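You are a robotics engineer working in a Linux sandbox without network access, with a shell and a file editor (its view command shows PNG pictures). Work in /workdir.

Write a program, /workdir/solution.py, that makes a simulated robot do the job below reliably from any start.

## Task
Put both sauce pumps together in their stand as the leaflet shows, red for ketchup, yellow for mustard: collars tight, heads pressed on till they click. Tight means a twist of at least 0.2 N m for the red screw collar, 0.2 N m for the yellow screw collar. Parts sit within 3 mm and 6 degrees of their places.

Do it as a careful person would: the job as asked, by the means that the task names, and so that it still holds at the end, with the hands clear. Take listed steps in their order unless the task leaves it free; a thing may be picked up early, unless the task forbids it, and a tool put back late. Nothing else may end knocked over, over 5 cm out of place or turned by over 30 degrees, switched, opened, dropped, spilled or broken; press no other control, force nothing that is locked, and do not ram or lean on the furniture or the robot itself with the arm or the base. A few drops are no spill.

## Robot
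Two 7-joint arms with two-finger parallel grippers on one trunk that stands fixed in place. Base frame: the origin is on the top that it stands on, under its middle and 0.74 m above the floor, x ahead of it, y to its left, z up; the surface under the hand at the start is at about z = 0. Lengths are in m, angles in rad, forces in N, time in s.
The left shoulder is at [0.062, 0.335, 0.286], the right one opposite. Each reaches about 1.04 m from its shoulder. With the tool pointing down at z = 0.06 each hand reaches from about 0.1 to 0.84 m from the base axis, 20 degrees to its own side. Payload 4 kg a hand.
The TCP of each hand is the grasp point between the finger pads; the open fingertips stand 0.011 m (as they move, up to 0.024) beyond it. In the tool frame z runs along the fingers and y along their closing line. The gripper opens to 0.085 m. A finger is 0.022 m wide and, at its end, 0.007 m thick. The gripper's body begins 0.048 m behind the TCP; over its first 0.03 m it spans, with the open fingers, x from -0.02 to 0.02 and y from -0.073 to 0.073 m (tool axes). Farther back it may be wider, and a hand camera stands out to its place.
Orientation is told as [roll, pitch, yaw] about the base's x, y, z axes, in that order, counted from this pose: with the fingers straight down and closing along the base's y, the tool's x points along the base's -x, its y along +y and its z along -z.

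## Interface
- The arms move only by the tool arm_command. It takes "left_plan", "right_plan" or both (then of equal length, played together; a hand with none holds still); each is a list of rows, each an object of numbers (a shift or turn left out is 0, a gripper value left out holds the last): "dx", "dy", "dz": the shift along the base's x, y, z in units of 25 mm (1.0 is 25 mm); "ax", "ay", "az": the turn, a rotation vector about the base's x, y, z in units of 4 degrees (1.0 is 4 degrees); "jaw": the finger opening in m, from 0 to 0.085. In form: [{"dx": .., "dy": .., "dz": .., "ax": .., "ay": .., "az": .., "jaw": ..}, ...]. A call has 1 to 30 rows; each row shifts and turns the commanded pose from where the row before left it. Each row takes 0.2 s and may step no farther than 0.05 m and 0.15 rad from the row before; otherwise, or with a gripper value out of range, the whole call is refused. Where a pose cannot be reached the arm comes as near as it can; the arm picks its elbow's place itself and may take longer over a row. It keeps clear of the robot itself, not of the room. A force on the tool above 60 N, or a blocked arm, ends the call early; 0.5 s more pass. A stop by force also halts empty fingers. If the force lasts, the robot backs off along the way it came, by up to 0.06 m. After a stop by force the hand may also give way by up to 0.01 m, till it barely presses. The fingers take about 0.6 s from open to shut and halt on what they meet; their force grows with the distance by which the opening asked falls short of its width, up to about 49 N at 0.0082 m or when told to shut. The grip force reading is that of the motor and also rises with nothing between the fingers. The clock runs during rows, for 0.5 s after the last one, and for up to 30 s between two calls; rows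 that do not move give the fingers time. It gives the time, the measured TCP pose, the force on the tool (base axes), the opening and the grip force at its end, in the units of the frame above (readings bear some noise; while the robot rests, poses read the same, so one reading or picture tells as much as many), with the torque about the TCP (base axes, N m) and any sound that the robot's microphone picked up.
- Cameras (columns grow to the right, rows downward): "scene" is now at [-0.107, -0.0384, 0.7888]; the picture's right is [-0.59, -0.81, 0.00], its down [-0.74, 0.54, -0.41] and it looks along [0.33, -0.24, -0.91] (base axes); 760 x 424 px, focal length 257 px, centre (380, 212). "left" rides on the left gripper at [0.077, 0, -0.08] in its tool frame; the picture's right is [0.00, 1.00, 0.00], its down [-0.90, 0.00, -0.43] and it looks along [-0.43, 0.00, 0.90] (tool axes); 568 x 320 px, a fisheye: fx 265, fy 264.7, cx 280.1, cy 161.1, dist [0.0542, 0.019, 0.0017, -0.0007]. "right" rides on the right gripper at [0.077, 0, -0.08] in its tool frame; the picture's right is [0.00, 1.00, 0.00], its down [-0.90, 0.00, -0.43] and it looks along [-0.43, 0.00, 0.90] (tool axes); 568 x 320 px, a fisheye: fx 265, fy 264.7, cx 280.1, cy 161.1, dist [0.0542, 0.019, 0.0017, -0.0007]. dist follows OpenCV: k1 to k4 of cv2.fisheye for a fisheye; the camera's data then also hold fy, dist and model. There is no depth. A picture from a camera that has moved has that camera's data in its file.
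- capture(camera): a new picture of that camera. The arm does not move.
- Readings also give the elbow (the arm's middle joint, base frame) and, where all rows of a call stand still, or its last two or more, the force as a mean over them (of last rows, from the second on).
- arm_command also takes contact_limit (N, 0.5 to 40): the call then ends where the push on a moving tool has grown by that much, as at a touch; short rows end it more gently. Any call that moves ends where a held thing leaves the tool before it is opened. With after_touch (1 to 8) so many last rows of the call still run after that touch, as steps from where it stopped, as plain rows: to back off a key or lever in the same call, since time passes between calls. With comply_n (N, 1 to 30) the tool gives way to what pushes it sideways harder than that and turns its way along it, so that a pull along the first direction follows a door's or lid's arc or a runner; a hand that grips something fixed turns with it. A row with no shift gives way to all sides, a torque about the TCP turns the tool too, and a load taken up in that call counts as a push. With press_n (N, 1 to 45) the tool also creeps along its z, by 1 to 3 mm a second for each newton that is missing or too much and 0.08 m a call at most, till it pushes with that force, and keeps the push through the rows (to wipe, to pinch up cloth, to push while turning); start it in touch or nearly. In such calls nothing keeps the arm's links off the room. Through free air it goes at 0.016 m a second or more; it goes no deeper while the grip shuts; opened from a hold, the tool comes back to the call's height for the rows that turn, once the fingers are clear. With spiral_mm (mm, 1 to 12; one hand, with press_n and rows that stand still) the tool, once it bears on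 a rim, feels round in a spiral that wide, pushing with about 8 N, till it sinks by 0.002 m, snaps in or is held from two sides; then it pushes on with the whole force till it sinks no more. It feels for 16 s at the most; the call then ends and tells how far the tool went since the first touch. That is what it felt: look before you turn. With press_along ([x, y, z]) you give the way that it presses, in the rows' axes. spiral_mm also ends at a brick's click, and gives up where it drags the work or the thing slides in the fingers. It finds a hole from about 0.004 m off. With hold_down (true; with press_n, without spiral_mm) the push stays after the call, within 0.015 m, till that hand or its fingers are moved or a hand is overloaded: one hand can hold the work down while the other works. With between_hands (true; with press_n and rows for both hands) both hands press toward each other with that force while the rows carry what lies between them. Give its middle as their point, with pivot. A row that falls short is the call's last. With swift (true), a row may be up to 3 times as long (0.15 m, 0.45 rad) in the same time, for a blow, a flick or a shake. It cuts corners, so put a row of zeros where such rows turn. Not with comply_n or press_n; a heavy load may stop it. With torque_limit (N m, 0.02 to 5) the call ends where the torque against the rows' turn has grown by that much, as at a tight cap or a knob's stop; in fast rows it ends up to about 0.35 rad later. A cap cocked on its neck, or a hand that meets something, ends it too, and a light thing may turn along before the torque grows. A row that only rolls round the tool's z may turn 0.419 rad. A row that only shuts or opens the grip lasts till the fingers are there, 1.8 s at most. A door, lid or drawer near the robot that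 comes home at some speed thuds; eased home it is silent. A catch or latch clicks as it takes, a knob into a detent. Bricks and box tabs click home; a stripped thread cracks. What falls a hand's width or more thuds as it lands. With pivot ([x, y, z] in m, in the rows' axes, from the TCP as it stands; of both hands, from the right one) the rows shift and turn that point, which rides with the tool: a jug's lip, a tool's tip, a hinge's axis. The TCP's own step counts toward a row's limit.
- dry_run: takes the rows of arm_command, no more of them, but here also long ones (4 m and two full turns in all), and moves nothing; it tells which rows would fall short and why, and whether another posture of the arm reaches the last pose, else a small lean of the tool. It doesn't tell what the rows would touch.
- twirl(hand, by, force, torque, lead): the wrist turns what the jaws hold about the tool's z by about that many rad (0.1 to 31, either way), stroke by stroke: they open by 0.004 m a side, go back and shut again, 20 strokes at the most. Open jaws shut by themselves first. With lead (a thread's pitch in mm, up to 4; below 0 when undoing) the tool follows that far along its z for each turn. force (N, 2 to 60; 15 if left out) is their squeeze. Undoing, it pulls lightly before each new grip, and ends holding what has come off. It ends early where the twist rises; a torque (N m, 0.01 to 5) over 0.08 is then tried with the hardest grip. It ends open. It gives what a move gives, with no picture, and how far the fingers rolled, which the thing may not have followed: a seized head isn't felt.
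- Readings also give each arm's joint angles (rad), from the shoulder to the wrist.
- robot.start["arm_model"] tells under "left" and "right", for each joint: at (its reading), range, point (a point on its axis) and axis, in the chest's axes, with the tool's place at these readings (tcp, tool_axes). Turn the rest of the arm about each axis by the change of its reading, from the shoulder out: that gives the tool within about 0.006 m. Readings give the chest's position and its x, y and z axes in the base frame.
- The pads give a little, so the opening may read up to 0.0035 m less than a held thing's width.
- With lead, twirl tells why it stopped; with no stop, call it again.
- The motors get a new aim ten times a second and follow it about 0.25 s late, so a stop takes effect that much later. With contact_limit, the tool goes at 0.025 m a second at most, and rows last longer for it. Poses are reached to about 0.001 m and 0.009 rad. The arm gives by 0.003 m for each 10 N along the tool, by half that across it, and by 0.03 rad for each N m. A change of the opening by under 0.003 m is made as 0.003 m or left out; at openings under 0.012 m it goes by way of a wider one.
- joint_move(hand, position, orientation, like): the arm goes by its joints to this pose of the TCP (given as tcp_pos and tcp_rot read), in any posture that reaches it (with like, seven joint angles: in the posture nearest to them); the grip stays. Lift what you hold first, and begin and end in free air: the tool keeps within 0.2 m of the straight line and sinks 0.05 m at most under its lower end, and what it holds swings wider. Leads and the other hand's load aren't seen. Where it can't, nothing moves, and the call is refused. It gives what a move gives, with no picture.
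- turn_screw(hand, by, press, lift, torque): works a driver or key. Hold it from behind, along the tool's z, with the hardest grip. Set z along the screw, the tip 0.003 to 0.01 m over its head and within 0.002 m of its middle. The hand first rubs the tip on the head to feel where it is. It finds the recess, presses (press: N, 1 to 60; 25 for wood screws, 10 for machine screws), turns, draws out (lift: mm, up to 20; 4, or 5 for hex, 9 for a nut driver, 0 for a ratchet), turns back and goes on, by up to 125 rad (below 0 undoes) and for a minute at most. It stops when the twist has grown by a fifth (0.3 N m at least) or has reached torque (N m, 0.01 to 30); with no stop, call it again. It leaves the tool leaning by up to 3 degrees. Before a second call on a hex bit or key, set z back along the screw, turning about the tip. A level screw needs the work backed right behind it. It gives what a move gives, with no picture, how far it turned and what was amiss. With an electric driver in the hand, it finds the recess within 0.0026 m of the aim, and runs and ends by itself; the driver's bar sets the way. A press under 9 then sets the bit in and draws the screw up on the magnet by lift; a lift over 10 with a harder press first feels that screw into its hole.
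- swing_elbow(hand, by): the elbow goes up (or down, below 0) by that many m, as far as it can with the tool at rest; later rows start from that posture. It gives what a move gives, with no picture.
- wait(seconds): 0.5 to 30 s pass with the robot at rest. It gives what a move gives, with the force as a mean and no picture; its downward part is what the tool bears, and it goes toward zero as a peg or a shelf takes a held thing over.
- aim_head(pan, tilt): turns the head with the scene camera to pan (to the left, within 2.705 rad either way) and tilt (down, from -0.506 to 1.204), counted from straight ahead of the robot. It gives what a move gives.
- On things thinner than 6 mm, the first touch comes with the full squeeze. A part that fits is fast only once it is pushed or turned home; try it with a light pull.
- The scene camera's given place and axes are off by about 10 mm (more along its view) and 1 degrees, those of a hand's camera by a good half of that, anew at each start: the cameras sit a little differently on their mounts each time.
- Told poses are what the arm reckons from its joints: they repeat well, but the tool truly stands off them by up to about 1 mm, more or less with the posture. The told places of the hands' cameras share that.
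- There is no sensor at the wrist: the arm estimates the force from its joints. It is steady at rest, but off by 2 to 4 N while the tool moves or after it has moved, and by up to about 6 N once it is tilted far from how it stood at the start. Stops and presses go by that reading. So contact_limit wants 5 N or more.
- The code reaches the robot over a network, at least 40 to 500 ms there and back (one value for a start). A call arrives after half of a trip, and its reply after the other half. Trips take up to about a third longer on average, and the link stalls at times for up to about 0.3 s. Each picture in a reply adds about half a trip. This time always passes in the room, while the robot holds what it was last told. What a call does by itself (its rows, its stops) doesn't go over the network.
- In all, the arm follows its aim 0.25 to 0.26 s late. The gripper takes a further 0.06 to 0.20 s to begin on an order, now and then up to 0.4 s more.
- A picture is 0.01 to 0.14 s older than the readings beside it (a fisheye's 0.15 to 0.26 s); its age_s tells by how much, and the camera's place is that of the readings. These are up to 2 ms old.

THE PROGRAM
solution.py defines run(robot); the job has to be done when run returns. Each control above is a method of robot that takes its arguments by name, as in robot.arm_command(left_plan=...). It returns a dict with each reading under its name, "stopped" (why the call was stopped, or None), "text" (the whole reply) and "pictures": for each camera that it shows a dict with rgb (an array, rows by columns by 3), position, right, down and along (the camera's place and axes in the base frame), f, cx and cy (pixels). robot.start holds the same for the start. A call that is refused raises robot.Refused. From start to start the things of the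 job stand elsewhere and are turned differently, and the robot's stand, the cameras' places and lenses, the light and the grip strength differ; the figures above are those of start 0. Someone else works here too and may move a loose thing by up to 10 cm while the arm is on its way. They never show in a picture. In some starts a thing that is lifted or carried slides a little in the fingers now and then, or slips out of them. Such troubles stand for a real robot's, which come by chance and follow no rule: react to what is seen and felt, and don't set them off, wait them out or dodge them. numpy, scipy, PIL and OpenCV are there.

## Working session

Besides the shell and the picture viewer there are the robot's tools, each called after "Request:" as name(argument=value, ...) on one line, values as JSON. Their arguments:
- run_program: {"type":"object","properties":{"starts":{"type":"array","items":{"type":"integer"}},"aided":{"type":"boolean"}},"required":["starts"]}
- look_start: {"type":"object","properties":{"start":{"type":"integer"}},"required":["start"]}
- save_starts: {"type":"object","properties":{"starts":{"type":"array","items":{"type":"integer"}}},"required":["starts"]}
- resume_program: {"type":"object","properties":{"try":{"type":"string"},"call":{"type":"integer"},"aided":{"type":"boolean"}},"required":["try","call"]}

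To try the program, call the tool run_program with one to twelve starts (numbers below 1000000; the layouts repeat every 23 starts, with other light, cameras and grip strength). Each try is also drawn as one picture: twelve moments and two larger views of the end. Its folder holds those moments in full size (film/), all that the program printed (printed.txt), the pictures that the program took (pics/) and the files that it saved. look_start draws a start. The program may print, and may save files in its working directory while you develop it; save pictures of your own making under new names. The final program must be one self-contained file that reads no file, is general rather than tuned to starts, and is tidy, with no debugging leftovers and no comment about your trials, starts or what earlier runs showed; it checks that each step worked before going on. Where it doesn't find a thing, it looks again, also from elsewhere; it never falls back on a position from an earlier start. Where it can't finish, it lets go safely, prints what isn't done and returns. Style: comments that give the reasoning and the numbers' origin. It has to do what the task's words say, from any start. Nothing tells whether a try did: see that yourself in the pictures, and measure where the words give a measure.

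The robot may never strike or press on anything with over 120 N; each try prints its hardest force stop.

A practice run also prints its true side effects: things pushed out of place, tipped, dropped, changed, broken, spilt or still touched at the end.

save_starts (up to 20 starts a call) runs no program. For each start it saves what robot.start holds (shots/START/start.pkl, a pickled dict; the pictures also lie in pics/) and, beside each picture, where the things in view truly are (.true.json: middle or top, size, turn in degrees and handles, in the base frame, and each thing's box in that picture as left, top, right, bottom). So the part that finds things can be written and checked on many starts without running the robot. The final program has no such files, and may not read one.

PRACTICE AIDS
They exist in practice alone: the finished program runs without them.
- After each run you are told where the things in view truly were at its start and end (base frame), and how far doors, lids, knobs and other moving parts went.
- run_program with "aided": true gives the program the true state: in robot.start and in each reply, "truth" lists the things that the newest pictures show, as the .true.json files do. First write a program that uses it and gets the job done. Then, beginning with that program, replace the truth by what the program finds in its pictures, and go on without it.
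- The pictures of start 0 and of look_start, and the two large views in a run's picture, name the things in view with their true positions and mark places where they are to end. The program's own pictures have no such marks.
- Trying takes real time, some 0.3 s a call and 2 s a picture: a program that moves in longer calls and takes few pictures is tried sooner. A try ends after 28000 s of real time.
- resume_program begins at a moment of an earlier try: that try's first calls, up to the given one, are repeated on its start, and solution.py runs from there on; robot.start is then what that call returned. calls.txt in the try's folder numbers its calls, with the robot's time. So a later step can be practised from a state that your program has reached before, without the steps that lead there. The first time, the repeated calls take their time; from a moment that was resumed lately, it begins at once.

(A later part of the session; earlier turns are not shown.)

```bash
cd /workdir && cat src/00_head.py src/10_solids.py src/20_view.py src/30_things.py
```

```text
"""Assemble two sauce pumps in their stand."""
import contextlib
import copy
import functools
import itertools

import cv2
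import numpy as np
from scipy import ndimage
from scipy.spatial import Delaunay, cKDTree
from scipy.spatial.distance import cdist
from scipy.spatial.transform import Rotation

MM = 1e-3
DEG = np.pi / 180
EX, EY, EZ = np.eye(3)
TOOL_DOWN = np.diag([-1.0, 1.0, -1.0])  # the tool's axes at roll = pitch = yaw = 0
HANDS = ("left", "right")


# ---------------------------------------------------------------- small maths

def unit(v):
    v = np.asarray(v, float)
    return v / (np.linalg.norm(v, axis=-1, keepdims=True) + 1e-12)


def turn(vector):
    return Rotation.from_rotvec(vector).as_matrix()


def turn_vector(matrix):
    return Rotation.from_matrix(matrix).as_rotvec()


def turn_onto(a, b):
    """The smallest rotation that takes direction a to direction b."""
    axis = np.cross(a, b)
    if np.linalg.norm(axis) < 1e-9:
        axis = np.cross(a, [0.6, 0.8, 0.0] if abs(a[2]) > 0.5 else EZ)
    return turn(unit(axis) * np.arccos(np.clip(unit(a) @ unit(b), -1, 1)))


def roll_pitch_yaw(R):
    """Angles about the base's x, y and z; the roll makes up for whatever yaw is taken at a right-angled pitch."""
    yaw = np.arctan2(R[1, 0], R[0, 0])
    R = turn(-yaw * EZ) @ R
    return [float(np.arctan2(-R[1, 2], R[1, 1])), float(np.arctan2(-R[2, 0], R[0, 0])), float(yaw)]


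def orthonormal(matrix):
    u, _, vt = np.linalg.svd(matrix)
    return u @ vt


class Pose:
    """A rigid placement: origin p and axes (the columns of R)."""

    def __init__(self, p=(0, 0, 0), R=None):
        self.p = np.array(p, float)
        self.R = np.eye(3) if R is None else np.array(R, float)

    @staticmethod
    def flat(x, y, z=0.0, yaw=0.0):
        return Pose((x, y, z), turn(EZ * yaw))

    def __call__(self, points):
        return np.asarray(points, float) @ self.R.T + self.p

    def __matmul__(self, other):
        return Pose(self(other.p), self.R @ other.R)

    def local(self, points):
        return (np.asarray(points, float) - self.p) @ self.R

    def inverse(self):
        return Pose(-self.p @ self.R, self.R.T)

    def shifted(self, by):
        return Pose(self.p + by, self.R)

    def turned(self, vector, about=None):
        about = self.p if about is None else about
        R = turn(vector)
        return Pose(about + R @ (self.p - about), R @ self.R)

    def towards(self, other, share):
        R = turn(share * turn_vector(other.R @ self.R.T)) @ self.R
        return Pose(self.p + share * (other.p - self.p), R)

    def apart(self, other):
        """Distance and angle to another pose."""
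        return np.linalg.norm(other.p - self.p), np.linalg.norm(turn_vector(other.R @ self.R.T))

    @property
    def axis(self):
        return self.R[:, 2]

    @property
    def tilt(self):
        return np.arccos(np.clip(self.R[2, 2], -1, 1))

    @property
    def lies(self):
        return abs(self.R[2, 2]) < 0.5

    @property
    def yaw(self):
        return np.arctan2(self.R[1, 0] - self.R[0, 1], self.R[0, 0] + self.R[1, 1])


# ---------------------------------------------------------------- solids

SLABS = np.transpose([EX, EY, EZ, EX + EY, EX - EY])  # the normals of a bevelled box's pairs of faces


class Solid:
    """A prism along its z with half widths a, b and corner radius r; a = b = r is a cylinder.

    `hole` is a solid cut out of it. `rims` names the outlines that show as edges in a
    picture: t(op), b(ottom), s(ides), or o for the outline of a sphere.
    """

    def __init__(self, a, b, r, z0, z1, at=None, hole=None, rims="tbs"):
        self.a, self.b, self.r, self.z0, self.z1 = a, b, r, z0, z1
        self.at, self.hole, self.rims = at or Pose(), hole, rims
        self.round = r >= max(a, b)

    def _distance(self, q):
        dx, dy = np.abs(q[..., 0]) - self.a + self.r, np.abs(q[..., 1]) - self.b + self.r
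        side = np.hypot(dx.clip(0), dy.clip(0)) + np.maximum(dx, dy).clip(None, 0) - self.r
        dz = np.maximum(self.z0 - q[..., 2], q[..., 2] - self.z1)
        return np.hypot(side.clip(0), dz.clip(0)) + np.maximum(side, dz).clip(None, 0)

    def distance(self, points):
        """Signed distance to the material; an open hole is taken to run on beyond its mouth."""
        q = self.at.local(points)
        d = self._distance(q)
        if self.hole:
            h = self.hole
            bore = Solid(h.a, h.b, h.r, h.z0 - (h.z0 <= self.z0), h.z1 + (h.z1 >= self.z1))
            inside = -bore._distance(q)
            d = np.where((d > 0) & (inside > 0), np.hypot(d, inside), np.maximum(d, inside))
        return d

    def _span(self, q, d):
        """Where the rays q + t d enter and leave the prism. Rounded corners count as bevelled."""
        bevel = self.a + self.b - self.r * (not self.round)
        start, way = q @ SLABS, d @ SLABS + 1e-12
        t0 = (np.array([-self.a, -self.b, self.z0, -bevel, -bevel]) - start) / way
        t1 = (np.array([self.a, self.b, self.z1, bevel, bevel]) - start) / way
        enter, leave = np.minimum(t0, t1).max(-1), np.maximum(t0, t1).min(-1)
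        if self.round:
            dd = d[..., 0] ** 2 + d[..., 1] ** 2 + 1e-18
            mid = -(q[..., 0] * d[..., 0] + q[..., 1] * d[..., 1]) / dd
            half = np.sqrt((mid ** 2 - (q[..., 0] ** 2 + q[..., 1] ** 2 - self.a ** 2) / dd).clip(0))
            enter, leave = np.maximum(enter, mid - half), np.minimum(leave, mid + half)
        return enter, leave

    def crossed(self, points, eye):
        """The length of material on the way from each point to the eye."""
        q = self.at.local(points)
        d = self.at.local(eye) - q
        far = np.linalg.norm(d, axis=-1)
        d = d / far[..., None]
        enter, leave = self._span(q, d)
        enter, leave = enter.clip(0), np.minimum(leave, far)
        length = (leave - enter).clip(0) * (self.rims != "o")
        if self.hole:
            h0, h1 = self.hole._span(q, d)
            length = length - (np.minimum(leave, h1) - np.maximum(enter, h0)).clip(0)
        return length

    @functools.lru_cache(maxsize=None)
    def outline(self, step):
        """Points round the cross-section, about `step` apart, and their outward normals, both at z = 0."""
        points, normals = [], []
        a, b = self.a - self.r, self.b - self.r
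        for k, (sx, sy) in enumerate(((1, 1), (-1, 1), (-1, -1), (1, -1))):
            n = max(int(1.57 * self.r / step + 0.5), 3 * self.round)
            angle = (k + (np.arange(n) + 0.5) / max(n, 1)) * np.pi / 2
            arc = np.outer(np.cos(angle), EX) + np.outer(np.sin(angle), EY)
            points.append([sx * a, sy * b, 0] + self.r * arc)
            normals.append(arc)
            n = int(2 * (b if k % 2 else a) / step + 0.37)
            normal, half = (sx * EX, b * EY) if k % 2 else (sy * EY, a * EX)
            points.append(normal * [self.a, self.b, 0] + np.outer((2 * np.arange(n) + 1) / max(n, 1) - 1, half))
            normals.append(np.tile(normal, (n, 1)))
        return np.vstack(points), np.vstack(normals)

    def skin(self, step):
        """Points spread over the outer wall."""
        heights = np.linspace(self.z0, self.z1, int((self.z1 - self.z0) / step) + 2)
        return self.at(np.vstack([self.outline(step)[0] + z * EZ for z in heights]))

    def edges(self, eye, step, is_hole=False):
        """What shows as an edge from the eye: points, tangents, outward normals and whether an end face lies inside."""
        eye = self.at.local(eye)
        ring, normal = self.outline(step)
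        around, normal = np.cross(EZ, normal), -normal if is_hole else normal
        found = [(np.zeros((0, 3)), EZ, EZ, False)]
        if "o" in self.rims:
            middle = EZ * (self.z0 + self.z1) / 2
            face = turn_onto(EZ, unit(eye - middle)).T
            found.append((middle + ring @ face, around @ face, normal @ face, False))
        if "t" in self.rims:
            found.append((ring + self.z1 * EZ, around, normal, eye[2] > self.z1))
        if "b" in self.rims:
            found.append((ring + self.z0 * EZ, around, normal, False))
        if "s" in self.rims:
            n = int((self.z1 - self.z0) / step + 0.37)
            line = np.outer(self.z0 + (self.z1 - self.z0) * (np.arange(n) + 0.5) / max(n, 1), EZ)
            found += [(foot + line, EZ, outward, False) for foot, outward in self._side_lines(eye * [1, 1, 0])]
        found = [(p, np.broadcast_to(t, p.shape), np.broadcast_to(n, p.shape), np.full(len(p), lit))
                 for p, t, n, lit in found]
        if self.hole:
            found.append(self.hole.edges(eye, step, True))
        points, tangents, normals, lit = map(np.concatenate, zip(*found))
        return self.at(points), tangents @ self.at.R.T, normals @ self.at.R.T, lit

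    def _side_lines(self, eye):
        """The upright edges: sharp corners, or where the line of sight grazes a rounded one."""
        for sign in np.array([[1, 1, 0], [-1, 1, 0], [-1, -1, 0], [1, -1, 0]]):
            centre = sign * [self.a - self.r, self.b - self.r, 0]
            away = eye - centre
            if self.r == 0:
                yield centre, unit(sign)
            elif np.linalg.norm(away) > self.r:
                for side in (-1, 1):
                    angle = np.arctan2(away[1], away[0]) + side * np.arccos(self.r / np.linalg.norm(away))
                    normal = np.array([np.cos(angle), np.sin(angle), 0])
                    if (normal * sign)[:2].min() > 0:
                        yield centre + self.r * normal, normal


def box(w, d, z0, z1, r=0.0, x=0.0, y=0.0, **more):
    """A box of width w and depth d, all in mm."""
    return Solid(w / 2 * MM, d / 2 * MM, r * MM, z0 * MM, z1 * MM, Pose((x * MM, y * MM, 0)), **more)


def cylinder(diameter, z0, z1, **more):
    return box(diameter, diameter, z0, z1, diameter / 2, **more)


def rod(diameter, start, end):
    way = np.subtract(end, start)
    solid = cylinder(diameter, 0, np.linalg.norm(way), rims="s")
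    solid.at = Pose(np.multiply(start, MM), turn_onto(EZ, unit(way)))
    return solid


# ---------------------------------------------------------------- pictures

class Camera:
    """What is learnt about a camera: how it truly sits, relative to its told pose, and its colour cast."""

    def __init__(self, name):
        self.name, self.mount, self.gains = name, Pose(), np.ones(3, np.float32)


class View:
    """A picture with its camera, and the robot's bulk at that moment as spheres (rows of x, y, z, radius)."""

    def __init__(self, picture, camera, bulk):
        self.camera, self.rgb, self.bulk = camera, np.asarray(picture["rgb"], np.uint8), bulk
        axes = np.array([picture["right"], picture["down"], picture["along"]]).T
        self.told = Pose(picture["position"], orthonormal(axes))
        self.focal = np.array([picture["f"], picture.get("fy", picture["f"])])
        self.centre = np.array([picture["cx"], picture["cy"]])
        self.fisheye = picture["dist"] if picture.get("model") == "fisheye" else None
        self.size = np.array(self.rgb.shape[1::-1])
        self.develop()

    def develop(self):
        """Apply what is known of the camera, and mask what the robot hides."""
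        self.pose = self.told @ self.camera.mount
        self.smooth = cv2.GaussianBlur(self.rgb * self.camera.gains, (0, 0), 0.6)
        self.grey, self.masks = self.smooth.mean(2), {}
        self.free = np.ones(self.rgb.shape[:2], np.float32)
        q = self.pose.local(self.bulk[:, :3])
        far = np.linalg.norm(q, axis=1)
        ahead = (q[:, 2] > 0.2 * far) & (far > 1.3 * self.bulk[:, 3])
        radii = 1.1 * self.focal[0] * np.arcsin(self.bulk[ahead, 3] / far[ahead]) + 2  # a fisheye widens them
        for pixel, radius in zip(self.project(self.bulk[ahead, :3]).round().astype(int).tolist(), radii):
            cv2.circle(self.free, pixel, int(radius), 0, -1)

    def _stretch(self, angle):
        k, a2 = self.fisheye, angle * angle
        return 1 + a2 * (k[0] + a2 * (k[1] + a2 * (k[2] + a2 * k[3])))

    def project(self, points):
        q = self.pose.local(points)
        if self.fisheye is None:
            return q[..., :2] / q[..., 2:].clip(1e-3) * self.focal + self.centre
        off = np.hypot(q[..., 0], q[..., 1]) + 1e-12
        angle = np.arctan2(off, q[..., 2]).clip(0, 1.6)
        return q[..., :2] * (angle * self._stretch(angle) / off)[..., None] * self.focal + self.centre

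    def rays(self, pixels):
        m = (np.asarray(pixels, float) - self.centre) / self.focal
        off = np.linalg.norm(m, axis=-1) + 1e-12
        angle = np.arctan(off)
        if self.fisheye is not None:
            for _ in range(12):
                angle = off / self._stretch(angle)
        return np.concatenate([m * (np.sin(angle) / off)[..., None], np.cos(angle)[..., None]], -1) @ self.pose.R.T

    def on_level(self, pixels, z):
        """Where the rays of these pixels meet the level z."""
        d = self.rays(pixels)
        return self.pose.p + d * ((z - self.pose.p[2]) / d[..., 2].clip(None, -1e-3))[..., None]

    def glitter(self):
        """A coil of wire has no outline, but its light and dark alternate: steps and single lines drop out of this."""
        wide, narrow = (cv2.getStructuringElement(cv2.MORPH_ELLIPSE, (size, size)) for size in (7, 5))
        swing = cv2.morphologyEx(self.grey, cv2.MORPH_CLOSE, wide) - cv2.morphologyEx(self.grey, cv2.MORPH_OPEN, wide)
        swing = cv2.morphologyEx(swing, cv2.MORPH_OPEN, narrow)
        return np.dstack([cv2.GaussianBlur(100 * np.tanh(swing / 25), (0, 0), 0.8)] * 3)

    def coloured(self, colour):
        if colour not in self.masks:
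            mask = self.glitter[..., 0] / 100 if colour == "wire" else has_colour(self.smooth, colour)
            self.masks[colour] = mask.astype(np.float32)
        return self.masks[colour]

    def faces(self, thing):
        """Whether a thing may show in the picture. A coil seen along its axis doesn't glitter."""
        if thing.colour == "wire" and abs(unit(thing.middle - self.pose.p) @ thing.pose.axis) > np.cos(9 * DEG):
            return False
        q = self.pose.local(thing.middle)
        border = 1.3 * self.focal[0] * thing.kind.radius / np.linalg.norm(q)
        return q[2] > 0 and (np.abs(self.project(thing.middle) - self.size / 2) < self.size / 2 + border).all()

    def pixel_size(self, point):
        return np.linalg.norm(point - self.pose.p) / self.focal[0]

    def shows(self, pixels, border=3):
        inside = ((pixels >= border) & (pixels <= self.size - 1 - border)).all(-1)
        return inside & (sample(self.free, pixels) > 0.99)


def sample(image, pixels):
    """Bilinear look-up of an array of pixel positions."""
    flat = np.asarray(pixels, np.float32).reshape(-1, 2)
    n, width = len(flat), 1024  # cv2.remap takes maps with sides under 32768
    flat = np.concatenate([flat, np.zeros((-n % width or width, 2), np.float32)]).reshape(-1, width, 2)
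    values = cv2.remap(image, flat, None, cv2.INTER_LINEAR, borderMode=cv2.BORDER_REPLICATE)
    return values.reshape(-1, *image.shape[2:])[:n].reshape(*np.shape(pixels)[:-1], *image.shape[2:])



# ---------------------------------------------------------------- the things of the job

class Kind:
    """A shape. `symmetry` is how often it repeats in a turn about its z (0: it is round).

    `ups` are the directions in it that point up in its other stable poses; `marks` are coloured patches.
    """

    def __init__(self, name, solids, symmetry=1, ups=(), marks=()):
        self.name, self.solids, self.symmetry, self.marks = name, solids, symmetry, marks
        self.skin = np.vstack([solid.skin(max(0.006, (solid.a + solid.b) / 8)) for solid in solids])
        self.core = np.array([solid.at((solid.z0 + solid.z1) / 2 * EZ) for solid in solids])
        self.middle = (self.skin.min(0) + self.skin.max(0)) / 2
        self.radius = np.linalg.norm(self.skin - self.middle, axis=1).max() + 0.005
        self.height = self.skin[:, 2].max()
        self.rests = [Pose(-(R @ self.middle) * [1, 1, 0] - (self.skin @ R[2]).min() * EZ, R)
                      for up in (EZ, *ups) for R in [turn_onto(unit(up), EZ)]]


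class Thing:
    def __init__(self, kind, pose=None, colour=None):
        self.kind, self.pose, self.colour = kind, pose or Pose(), colour

    def __str__(self):
        return f"{self.colour} {self.kind.name}" if self.colour in SAUCES else self.kind.name

    def at(self, pose):
        return Thing(self.kind, pose, self.colour)

    @property
    def middle(self):
        return self.pose(self.kind.middle)

    @property
    def marks(self):
        return [mark.at(self.pose @ mark.pose) for mark in self.kind.marks]

    @property
    def skin(self):
        return self.pose(self.kind.skin)

    @property
    def balls(self):
        return np.insert(self.skin, 3, 0.0, axis=1)

    def distance(self, points):
        q = self.pose.local(points)
        return np.min([solid.distance(q) for solid in self.kind.solids], 0)

    def crossed(self, points, eye):
        q, eye = self.pose.local(points), self.pose.local(eye)
        return sum(solid.crossed(q, eye) for solid in self.kind.solids)


def clearance(balls, things, floor=0.0, enough=0.06):
    """For each set of spheres (..., sphere, 4) the room to the counter and to the things, up to `enough`."""
    centres, radii = balls[..., :3], balls[..., 3]
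    room = np.minimum(centres[..., 2] - radii - floor, enough)
    low, high = centres.reshape(-1, 3).min(0), centres.reshape(-1, 3).max(0)
    for thing in things:
        middle, reach = thing.middle, thing.kind.radius + enough
        if np.linalg.norm(middle - middle.clip(low, high)) < reach + radii.max():
            near = ((centres - middle) ** 2).sum(-1) < (reach + radii) ** 2
            room[near] = np.minimum(room[near], thing.distance(centres[near]) - radii[near])
    return room.min(-1)


def placed(balls, pose):
    """Spheres given in a frame that has this pose."""
    return np.column_stack([pose(balls[:, :3]), balls[:, 3]])


def carried(balls, p, R):
    """Spheres given in a moving frame, for each of its positions p and axes R."""
    centres = balls[:, :3] @ R.transpose(0, 2, 1) + p[:, None]
    return np.dstack([centres, np.tile(balls[:, 3], (len(p), 1))])


SAUCES = ("red", "yellow")

# The mast of the head camera stands at the origin and leans back.
MAST = Thing(Kind("mast", [cylinder(125, 0, 120), box(260, 80, 0, 900, x=-80)]))
```

```bash
cd /workdir && cat src/35_parts.py src/40_arm.py src/50_fit.py
```

```text
def patch(colour, x, width, low, high, frame):
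    """A coloured rectangle on the -y face of this frame; in mm."""
    return Thing(Kind("patch", [box(width, high - low, 0, 0.1, x=x, y=(low + high) / 2, rims="t")]),
                 frame @ Pose(R=turn(90 * DEG * EX)), colour)


# The shapes, in mm, as measured in close pictures. A part's frame has its foot at the origin and z up.
# The stand's x runs along the row of bays; its labels face -y, the red one on the bay at -x.
BAY_X = {"red": -52, "yellow": 52}
STAND = Kind("stand", [box(228, 138, 0, 6, rims="t"),
                       *(box(66, 118, 6, 60.3, x=x, hole=box(60.4, 112.4, 6, 60.3, rims="t")) for x in BAY_X.values()),
                       *(cylinder(10, 8.4, 8.6, x=x, y=y, rims="b") for x in (-103, 103) for y in (-58, 58))],
             marks=[patch(colour, x, 60, 13, 51, Pose((0, -0.0595, 0))) for colour, x in BAY_X.items()])
JAR = Kind("jar", [box(58, 110, 0, 100, 6, hole=box(53, 105, 2, 100, 4, rims="tb"))], 2, [EX, EY])
LID = Kind("lid", [box(52, 104, 0, 6, 4, hole=box(47, 99, 0, 6, rims=""), rims="b"),
                   box(58, 110, 6, 10, 5, hole=cylinder(28, 6, 10, rims="b"), rims="tb"),
                   cylinder(34, 10, 25, hole=cylinder(28, 10, 25, rims="t"), rims="ts")], 2, [-EZ])
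BARREL = Kind("barrel", [cylinder(10, 0, 46, rims="bs"), cylinder(18, 44, 51, rims=""),
                         cylinder(26, 51, 110, hole=cylinder(20, 66, 110, rims=""), rims="s"),
                         cylinder(34, 110, 113, hole=cylinder(20, 110, 113, rims="t"), rims="t")], 0, [(0, 1, 0.07)])
BALL = Kind("ball", [cylinder(12, 0, 12, rims="o")], 0)
SPRING = Kind("spring", [cylinder(18, 0, 40)], 0, [EY])
PLUNGER = Kind("plunger", [cylinder(19, 1, 11), cylinder(10, 0, 66, rims="ts")], 0, [(0, 1, -0.07)])
COLLAR = Kind("collar", [cylinder(45, 0, 18, hole=cylinder(37, 0, 16, rims="b")),
                         cylinder(19, 18, 24, hole=cylinder(11.4, 18, 24, rims="t"), rims="t")], 0, [EY, -EZ])
HEAD = Kind("head", [cylinder(26, 0, 25, hole=cylinder(11, 0, 12, rims="b"), rims="bs"), cylinder(35, 25, 30, rims="t"),
                     rod(7, (0, -13, 19), (0, -69, 19)), rod(7, (0, -69, 19), (0, -76, 6))],
            1, [(1, 0.14, 0.17), (-1, 0.14, 0.17), -EZ])  # on its side it rests on foot, cap and spout
PUMP = Kind("pump", [box(58, 110, 0, 104), cylinder(45, 104, 170)])  # the room that one takes before its head is on
# The two drying boards are mirror images: a socket for the barrel, one for the plunger, a peg, and the ball's tee.
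BOARDS = [Kind("board", [box(160, 110, 0, 10, rims="t"),
                         box(28, 28, 10, 40, x=50 * side, y=25, hole=cylinder(10.4, 10, 40, rims="t")),
                         box(32, 32, 10, 22, x=-5 * side, y=25, hole=cylinder(20, 10, 22, rims="t")),
                         cylinder(11, 10, 25, x=-55 * side, y=25),
                         cylinder(10, 10, 22, x=50 * side, y=-30, rims="")]) for side in (1, -1)]
TEE, SOCKET = (50, -30, 21), (50, 25, 40)  # where the ball's foot rests, and the mouth of the barrel's socket
SHEET = box(420, 4, 0, 303)
SHEET.at = Pose((0, -0.0945, 0.002), turn(-30 * DEG * EX))
LEAFLET = Kind("leaflet", [SHEET, box(420, 193, 0, 4, rims=""), box(340, 100, 4, 140, y=40, rims="")],
               marks=[patch(colour, x, 29, 18, 71, SHEET.at @ Pose((0, -0.0025, 0)))
                      for colour, x in (("red", 101), ("yellow", 149.5))])  # the two lids in its view from above


def on_boards(spot, things):
    """The boards among the things, each with this spot of it."""
    return [(thing, np.multiply(spot, (1 if thing.kind is BOARDS[0] else -1, 1, 1)))
            for thing in things if thing.kind in BOARDS]


# ---------------------------------------------------------------- the arm's kinematics and bulk

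OPEN = 0.085
CAMERA = Pose((0.077, 0, -0.08), orthonormal(np.transpose([[0, 1, 0], [-0.9, 0, -0.43], [-0.43, 0, 0.9]])))
UPPER_ARM_AND_FOREARM = 0.735  # shoulder to wrist, from the arm model
WRIST_TO_TCP = 0.31
WRIST = np.array([(0, 0, -WRIST_TO_TCP * share, 0.05) for share in (0.75, 0.88, 1)])  # its spheres, in the tool frame
LIMIT_MARGIN = 0.15  # nearer a joint limit the robot swings its elbow to escape it


def fingertip(gap):
    """How far the tips stand beyond the TCP. The fingers ride on 57.5 mm links: 11 mm open, 24 mm shut."""
    return 0.0112 + np.sqrt(0.0575 ** 2 - (gap / 2 - 0.0057) ** 2) - 0.044


@functools.lru_cache(maxsize=None)
def gripper_balls(gap_mm):
    """The gripper with its cameras as spheres: rows of x, y, z, radius in the tool frame."""
    y, tip = gap_mm / 2, fingertip(gap_mm * MM) / MM
    knuckle, driver = (y + 25, tip - 52), (52 + 0.12 * gap_mm, -70 - 0.2 * gap_mm)
    links = [((-7, 0, 7), (y + 4, tip - 4), (y + 4, tip - 35), 4),  # pad
             ((-4, 4), (y + 9, tip - 11), (y + 10, tip - 35), 5),  # its backing
             ((-6, 6), (y + 10, tip - 45), knuckle, 9),
             ((-5, 5), knuckle, driver, 10),
             ((-12, 12), (y + 11, tip - 52), (15, -82), 8)]
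    balls = [(x, side * along[0], along[1], radius)
             for xs, a, b, radius in links for x in xs for side in (-1, 1)
             for along in np.linspace(a, b, int(np.hypot(*np.subtract(a, b)) / radius / 1.3) + 2)]
    balls += [(0, side * 18, -73, 26) for side in (-1, 1)]  # palm
    balls += [(0, 0, z, 41) for z in (-105, -130, -160, -190)]
    balls += [(85, 0, -97, 30), (55, 0, -115, 25)]  # the hand camera and its bracket
    balls += [(55, y, -165, 26) for y in (-28, 0, 28)]  # the wrist's own camera housing
    return np.array(balls) * MM


def gripper(gap):
    return gripper_balls(round(min(gap, OPEN) / MM))


class Arm:
    """Kinematics from the model that the robot tells at the start. All calls take batches of postures."""

    def __init__(self, start, name):
        model = start["arm_model"][name]
        chest = Pose(start["chest position"], orthonormal(np.transpose(start["chest axes"])))
        self.zero = np.array(model["at"])
        self.low, self.high = np.transpose(model["range"]) + [[LIMIT_MARGIN], [-LIMIT_MARGIN]]
        self.points, self.axes = chest(model["point"]), unit(model["axis"]) @ chest.R.T
        self.tool = chest @ Pose(model["tcp"], orthonormal(np.transpose(model["tool_axes"])))
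        self.shoulder = np.append(self.points[0, :2], self.points[1, 2])
        # Random postures, looked up by where they put the wrist and the tool, seed the solver.
        library = np.random.default_rng(0).uniform(self.low, self.high, (120000, 7))
        p, R, joints, _ = self.forward(library)
        usable = (joints[:, 3, 2] > joints[:, [1, 5], 2].mean(1)) & (R[:, 2, 2] < 0.4) & (p[:, 2] < 0.6)
        self.library = library[usable]
        self.index = cKDTree(self._key(p[usable], R[usable]))

    @staticmethod
    def _key(p, R):
        return np.hstack([p - WRIST_TO_TCP * R[:, :, 2], 0.25 * R[:, :, 2], 0.08 * R[:, :, 0]])

    def forward(self, q):
        """The TCP's position and axes, and a point on each joint with the joint's axis."""
        q = np.atleast_2d(q) - self.zero
        R, shift = np.tile(np.eye(3), (len(q), 1, 1)), np.zeros((len(q), 3))
        points, axes = np.empty((2, len(q), 7, 3))
        for i, (point, axis) in enumerate(zip(self.points, self.axes)):
            points[:, i], axes[:, i] = R @ point + shift, R @ axis
            cross, angle = np.cross(np.eye(3), axis), q[:, i, None, None]
            R = R @ (np.eye(3) + np.sin(angle) * cross + (1 - np.cos(angle)) * (cross @ cross))
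            shift = points[:, i] - R @ point
        return R @ self.tool.p + shift, R @ self.tool.R, points, axes

    def pose(self, q):
        p, R, _, _ = self.forward(q)
        return Pose(p[0], R[0])

    def link_balls(self, q):
        """Spheres along the links from the shoulder to the gripper, as (postures, spheres, 4)."""
        _, _, joints, _ = self.forward(q)
        centres = [joints[:, a] + share * (joints[:, b] - joints[:, a])
                   for a, b, n in ((1, 3, 9), (3, 5, 7), (5, 6, 4)) for share in np.arange(n) / n]
        radii = np.repeat([0.065, 0.055, 0.05], [10, 7, 3])  # the joints' housings bulge sideways
        return np.dstack([np.stack(centres, 1), np.tile(radii, (len(joints), 1))])

    def solve(self, p, R, q, rounds, near=None):
        """Damped least squares. With `near`, the spare freedom lifts the elbow and stays near that posture."""
        for k in range(rounds + 1):
            p1, R1, points, axes = self.forward(q)
            error = np.hstack([p - p1, 0.3 * turn_vector(R @ R1.transpose(0, 2, 1))])
            if k == rounds:
                return q, np.linalg.norm(error, axis=1)
            jacobian = np.dstack([np.cross(axes, p1[:, None] - points), 0.3 * axes])
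            inverse = jacobian @ np.linalg.inv(jacobian.transpose(0, 2, 1) @ jacobian + 1e-4 * np.eye(6))
            step = (inverse @ error[..., None])[..., 0]
            if near is not None and k < rounds - 5:
                wish = 0.1 * (near - q).clip(-1, 1)
                wish[:, :3] += 4 * np.cross(axes[:, :3], points[:, 3:4] - points[:, :3])[..., 2]
                wish += 2 * ((self.low + 0.25 - q).clip(0) - (q - self.high + 0.25).clip(0))
                step += wish - (inverse @ (jacobian.transpose(0, 2, 1) @ wish[..., None]))[..., 0]
            step *= np.minimum(1, 0.4 / np.abs(step).max(1).clip(1e-9))[:, None]
            q = (q + step).clip(self.low, self.high)

    def spans(self, pose):
        """A quick test that rules out poses beyond the arm's length."""
        return np.linalg.norm(pose.p - WRIST_TO_TCP * pose.axis - self.shoulder) < UPPER_ARM_AND_FOREARM - 0.003

    def postures(self, poses, near, seeds=10):
        """For each pose its postures as (cost, joint angles), the best first."""
        if not poses:
            return []
        p, R = np.array([pose.p for pose in poses]), np.array([pose.R for pose in poses])
        q = self.library[self.index.query(self._key(p, R), seeds)[1]]
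        q[:, 0] = near
        q, error = self.solve(p.repeat(seeds, 0), R.repeat(seeds, 0), q.reshape(-1, 7), 24, near)
        _, _, joints, _ = self.forward(q)
        # The cost is about the seconds of travel, with more for a low elbow and for cramped joints.
        reach = unit(joints[:, 5] - self.shoulder)
        elbow = joints[:, 3] - self.shoulder
        sideways = 1 - unit(elbow - reach * (elbow * reach).sum(1)[:, None])[:, 2]
        cramped = (0.2 - np.minimum(q - self.low, self.high - q)).clip(0).sum(1)
        cost = 2 * np.abs(q - near).max(1) + 0.5 * np.abs(q - near).sum(1) + 6 * sideways + 20 * cramped
        cost[error > 3e-4] = np.inf
        found = []
        for costs, angles in zip(cost.reshape(-1, seeds), q.reshape(-1, seeds, 7)):
            found.append([])
            for i in np.argsort(costs)[:np.isfinite(costs).sum()]:
                if all(np.abs(angles[i] - other).max() > 0.3 for _, other in found[-1]):
                    found[-1].append((costs[i], angles[i]))
        return found

    def follow(self, q, poses):
        """The postures that straight rows through these poses lead to; None where they would fall short."""
        path = [q]
        for pose in poses:
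            start = self.pose(path[-1])
            n = int(np.dot(start.apart(pose), (1 / 0.02, 1 / 0.1))) + 1
            for between in (start.towards(pose, (k + 1) / n) for k in range(n)):
                q, error = self.solve(between.p[None], between.R[None], path[-1][None], 3)
                if error[0] > 1e-3 or np.abs(q[0] - path[-1]).max() > 0.35:
                    return None
                path.append(q[0])


# ---------------------------------------------------------------- fitting shapes to the edges in pictures

CHROMA = {"red": np.array([1.0, -1.0, 0.0]), "yellow": np.array([0.3, 0.7, -1.0]), "blue": np.array([-3.0, 1.0, 2.0])}


def has_colour(rgb, colour):
    """Ratios of the channels, which hold in light and in shade."""
    r, g, b = np.moveaxis(np.asarray(rgb, np.float32) + 4, -1, 0)
    if colour == "red":
        return (r > 1.35 * g) & (g < 1.35 * b) & (r > g + 14)
    if colour == "yellow":
        return (g > 1.27 * b) & (r > 0.95 * g) & (r < 1.5 * g) & (g > b + 14)
    if colour == "blue":
        return (b > 1.08 * r) & (g > 1.05 * r) & (b < 1.15 * g)  # the board is a pale blue
    return ~(has_colour(rgb, "red") | has_colour(rgb, "yellow"))


def visible_edges(thing, view, others):
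    """A thing's edge points that the view shows: points, pixels, outward picture normals, and two flags.

    `lit`: an end face lies inside the edge. `inner`: 2 where the thing itself lies outside it, too; 1 where another
    of its colour may.
    """
    eye, size = view.pose.p, view.pixel_size(thing.middle)
    step = MM * round(min(max(2.5 * size, thing.kind.radius / 25), 0.012) / MM + 0.5)
    found = [solid.edges(thing.pose.local(eye), step) for solid in thing.kind.solids]
    points, tangents, normals, lit = map(np.concatenate, zip(*found))
    points, tangents, normals = thing.pose(points), tangents @ thing.pose.R.T, normals @ thing.pose.R.T
    pixels = view.project(points)
    keep = np.unique((pixels / 2).round() @ [1, 1e4], return_index=True)[1]  # an edge seen end-on counts for little
    keep = keep[view.shows(pixels[keep])]
    if len(keep):
        sight = unit(thing.middle - eye)
        for other in [thing, *others]:
            offset = other.middle - eye
            if np.linalg.norm(np.cross(offset, sight)) < other.kind.radius + 1.5 * thing.kind.radius:
                keep = keep[other.crossed(points[keep], eye) < 0.0004]
    points, pixels = points[keep], pixels[keep]
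    across = unit(view.project(points + 1e-4 * tangents[keep]) - pixels)[:, ::-1] * [-1, 1]
    across *= np.sign(((view.project(points + 1e-3 * normals[keep]) - pixels) * across).sum(1) + 1e-9)[:, None]
    beyond = eye + 2 * view.rays(pixels + 1.5 * across)
    inner = 2 * (thing.crossed(beyond, eye) > 0)
    for other in others:
        if other.colour == thing.colour in SAUCES and np.linalg.norm(other.middle - thing.middle) < 0.12:
            inner = np.maximum(inner, other.crossed(beyond, eye) > 0)
    # An inner edge that runs close beside a coloured outline is lost in it.
    clear = (inner < 2) | (thing.colour not in CHROMA) | (thing.crossed(eye + 2 * view.rays(pixels + 3.5 * across), eye) > 0)
    return points[clear], pixels[clear], across[clear], lit[keep][clear], inner[clear]


def find_edges(view, colour, pixels, across, lit, inner, reach):
    """Search up to `reach` pixels along each normal. Returns the offset of the edge and its clarity, 0 to 1."""
    offsets = np.arange(-reach - 2.5, reach + 2.6, 0.5)
    along = across[:, ::-1] * [-1, 1]
    line = pixels[:, None] + offsets[:, None] * across[:, None]
    image = view.glitter if colour == "wire" else view.smooth
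    left, right = sample(image, line + along[:, None]), sample(image, line - along[:, None])
    profile = (left + right) / 2
    fall = profile[:, 2:-4] - profile[:, 4:-2]  # inside less outside, a pixel apart
    strength = np.linalg.norm(fall, axis=2) / np.sqrt(3)
    allowed = has_colour(profile[:, :-6], colour)
    if colour in CHROMA:
        # A coloured outline is where the colour ends; shadows beside it have none.
        strength = np.where(inner[:, None], strength, (fall @ CHROMA[colour]).clip(0) + 0.25 * strength)
        allowed &= has_colour(profile[:, 6:], colour) | (inner < 2)[:, None]
    else:
        # The light comes from above, so the top of a thin wall is brighter than what lies beside it.
        allowed &= (fall.sum(2) > 0) | ~(lit | (colour == "wire"))[:, None]
    before, middle, after = strength[:, :-2], strength[:, 1:-1], strength[:, 2:]
    offsets = offsets[4:-4]
    merit = np.sqrt(middle) * np.exp(-(1.3 * offsets / reach) ** 2)
    merit *= (middle > before) & (middle >= after) & allowed[:, 1:-1]
    best = np.arange(len(pixels)), merit.argmax(1)
    before, middle, after = before[best], middle[best], after[best]
    sideways = np.linalg.norm((left - right)[:, 4:-4][best], axis=1) / np.sqrt(12)
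    clarity = ((middle - 2.5) / 5).clip(0, 1) * (1.5 - 2 * sideways / (middle + 1e-6)).clip(0, 1) * (merit[best] > 0)
    return offsets[best[1]] + (0.25 * (before - after) / (before - 2 * middle + after - 1e-6)).clip(-0.3, 0.3), clarity


def match(thing, view, others, reach):
    """Edge points, how their picture offsets change as they shift, the offsets found, and their clarity."""
    found = [(np.zeros((0, 3)), np.zeros((0, 3)), np.zeros(0), np.zeros(0))]
    for piece in filter(view.faces, [thing, *thing.marks]):
        points, pixels, across, lit, inner = visible_edges(piece, view, others if piece is thing else [thing, *others])
        if len(points):
            moves = view.project(points[:, None] + 1e-5 * np.eye(3)) - pixels[:, None]
            found.append((points, (moves * across[:, None]).sum(2) / 1e-5,
                          *find_edges(view, piece.colour, pixels, across, lit, inner, reach)))
    return map(np.concatenate, zip(*found))


def support(thing, views, others=(), leeway=0.0007):
    """The share of a thing's visible edges that the pictures bear out, and the number of those edge points.

    An edge may lie off by a pixel or so and the `leeway`; the shapes are good to about 0.7 mm.
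    """
    found = total = 0.0
    for view in views:
        slack = 0.8 + leeway / view.pixel_size(thing.middle)
        _, _, offsets, clarity = match(thing, view, others, max(2, round(slack)))
        found, total = found + (clarity * np.exp(-(offsets / slack) ** 4)).sum(), total + len(offsets)
    return found / (total + 1), total


def spread(xy=0.0, z=0.0, tilt=0.0, yaw=0.0):
    """How far a pose may be off, in mm and degrees, as shifts and turns."""
    return np.array([xy * MM, xy * MM, z * MM, tilt * DEG, tilt * DEG, yaw * DEG]) + 1e-7


VIEW_SPREAD = spread(0.3, 0.3, 0.06, 0.06)  # a told pose is off by up to 1 mm, by posture


def fit(groups, views, others=(), reaches=(4, 2.5, 1.5, 1.5), mounts=None):
    """Gauss-Newton on edge offsets. Moves each group of things, given as (things, spread[, frame]), as one body.

    With `mounts` (camera: spread) the cameras' mounts are fitted as well.
    """
    mounts = mounts or {}
    spreads = np.concatenate([group[1] for group in groups] + [VIEW_SPREAD] * len(views) + list(mounts.values()))
    blocks = np.arange(len(spreads)).reshape(-1, 6)
    moved = np.zeros(len(spreads))
    everything = [thing for group in groups for thing in group[0]] + list(others)
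    for reach in reaches:
        normal, right = np.diag(spreads ** -2.0), -moved * spreads ** -2.0
        frames = [group[2] if len(group) > 2 else Pose(group[0][0].middle) for group in groups]
        for (g, group), (v, view) in itertools.product(enumerate(groups), enumerate(views)):
            for thing in group[0]:
                rest = [other for other in everything if other is not thing]
                points, gradient, offsets, clarity = match(thing, view, rest, reach)
                if not len(points):
                    continue
                by_thing, by_camera = (np.hstack([gradient @ f.R, np.cross(points - f.p, gradient) @ f.R])
                                       for f in (frames[g], view.pose))
                columns, parts = [g, len(groups) + v], [by_thing, -by_camera]
                if view.camera in mounts:
                    columns.append(len(groups) + len(views) + list(mounts).index(view.camera))
                    parts.append(-by_camera)
                jacobian, index = np.hstack(parts), blocks[columns].ravel()
                jitter = moved[blocks[len(groups) + v]]
                weight = clarity / (1 + ((offsets + by_camera @ jitter) / (0.3 * reach)) ** 2)
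                weight /= 1 + weight.sum() / 25  # the points of one edge err alike, so many tell little more than few
                weight *= (thing.colour != "wire") * 1.5 + 0.5  # an edge is good to 0.7 px, a coil's to twice that
                normal[np.ix_(index, index)] += jacobian.T @ (weight[:, None] * jacobian)
                right[index] += jacobian.T @ (weight * (offsets + by_camera @ jitter))
        step = spreads * np.linalg.solve(normal * np.outer(spreads, spreads), right * spreads)
        moved += step
        for group, frame, block in zip(groups, frames, step[blocks]):
            for thing in group[0]:
                thing.pose = thing.pose.turned(frame.R @ block[3:], frame.p).shifted(frame.R @ block[:3])
        for camera, block in zip(mounts, step[blocks[len(groups) + len(views):]]):
            camera.mount = camera.mount @ Pose(block[:3], turn(block[3:]))
            for view in views:
                view.pose = view.told @ view.camera.mount
```

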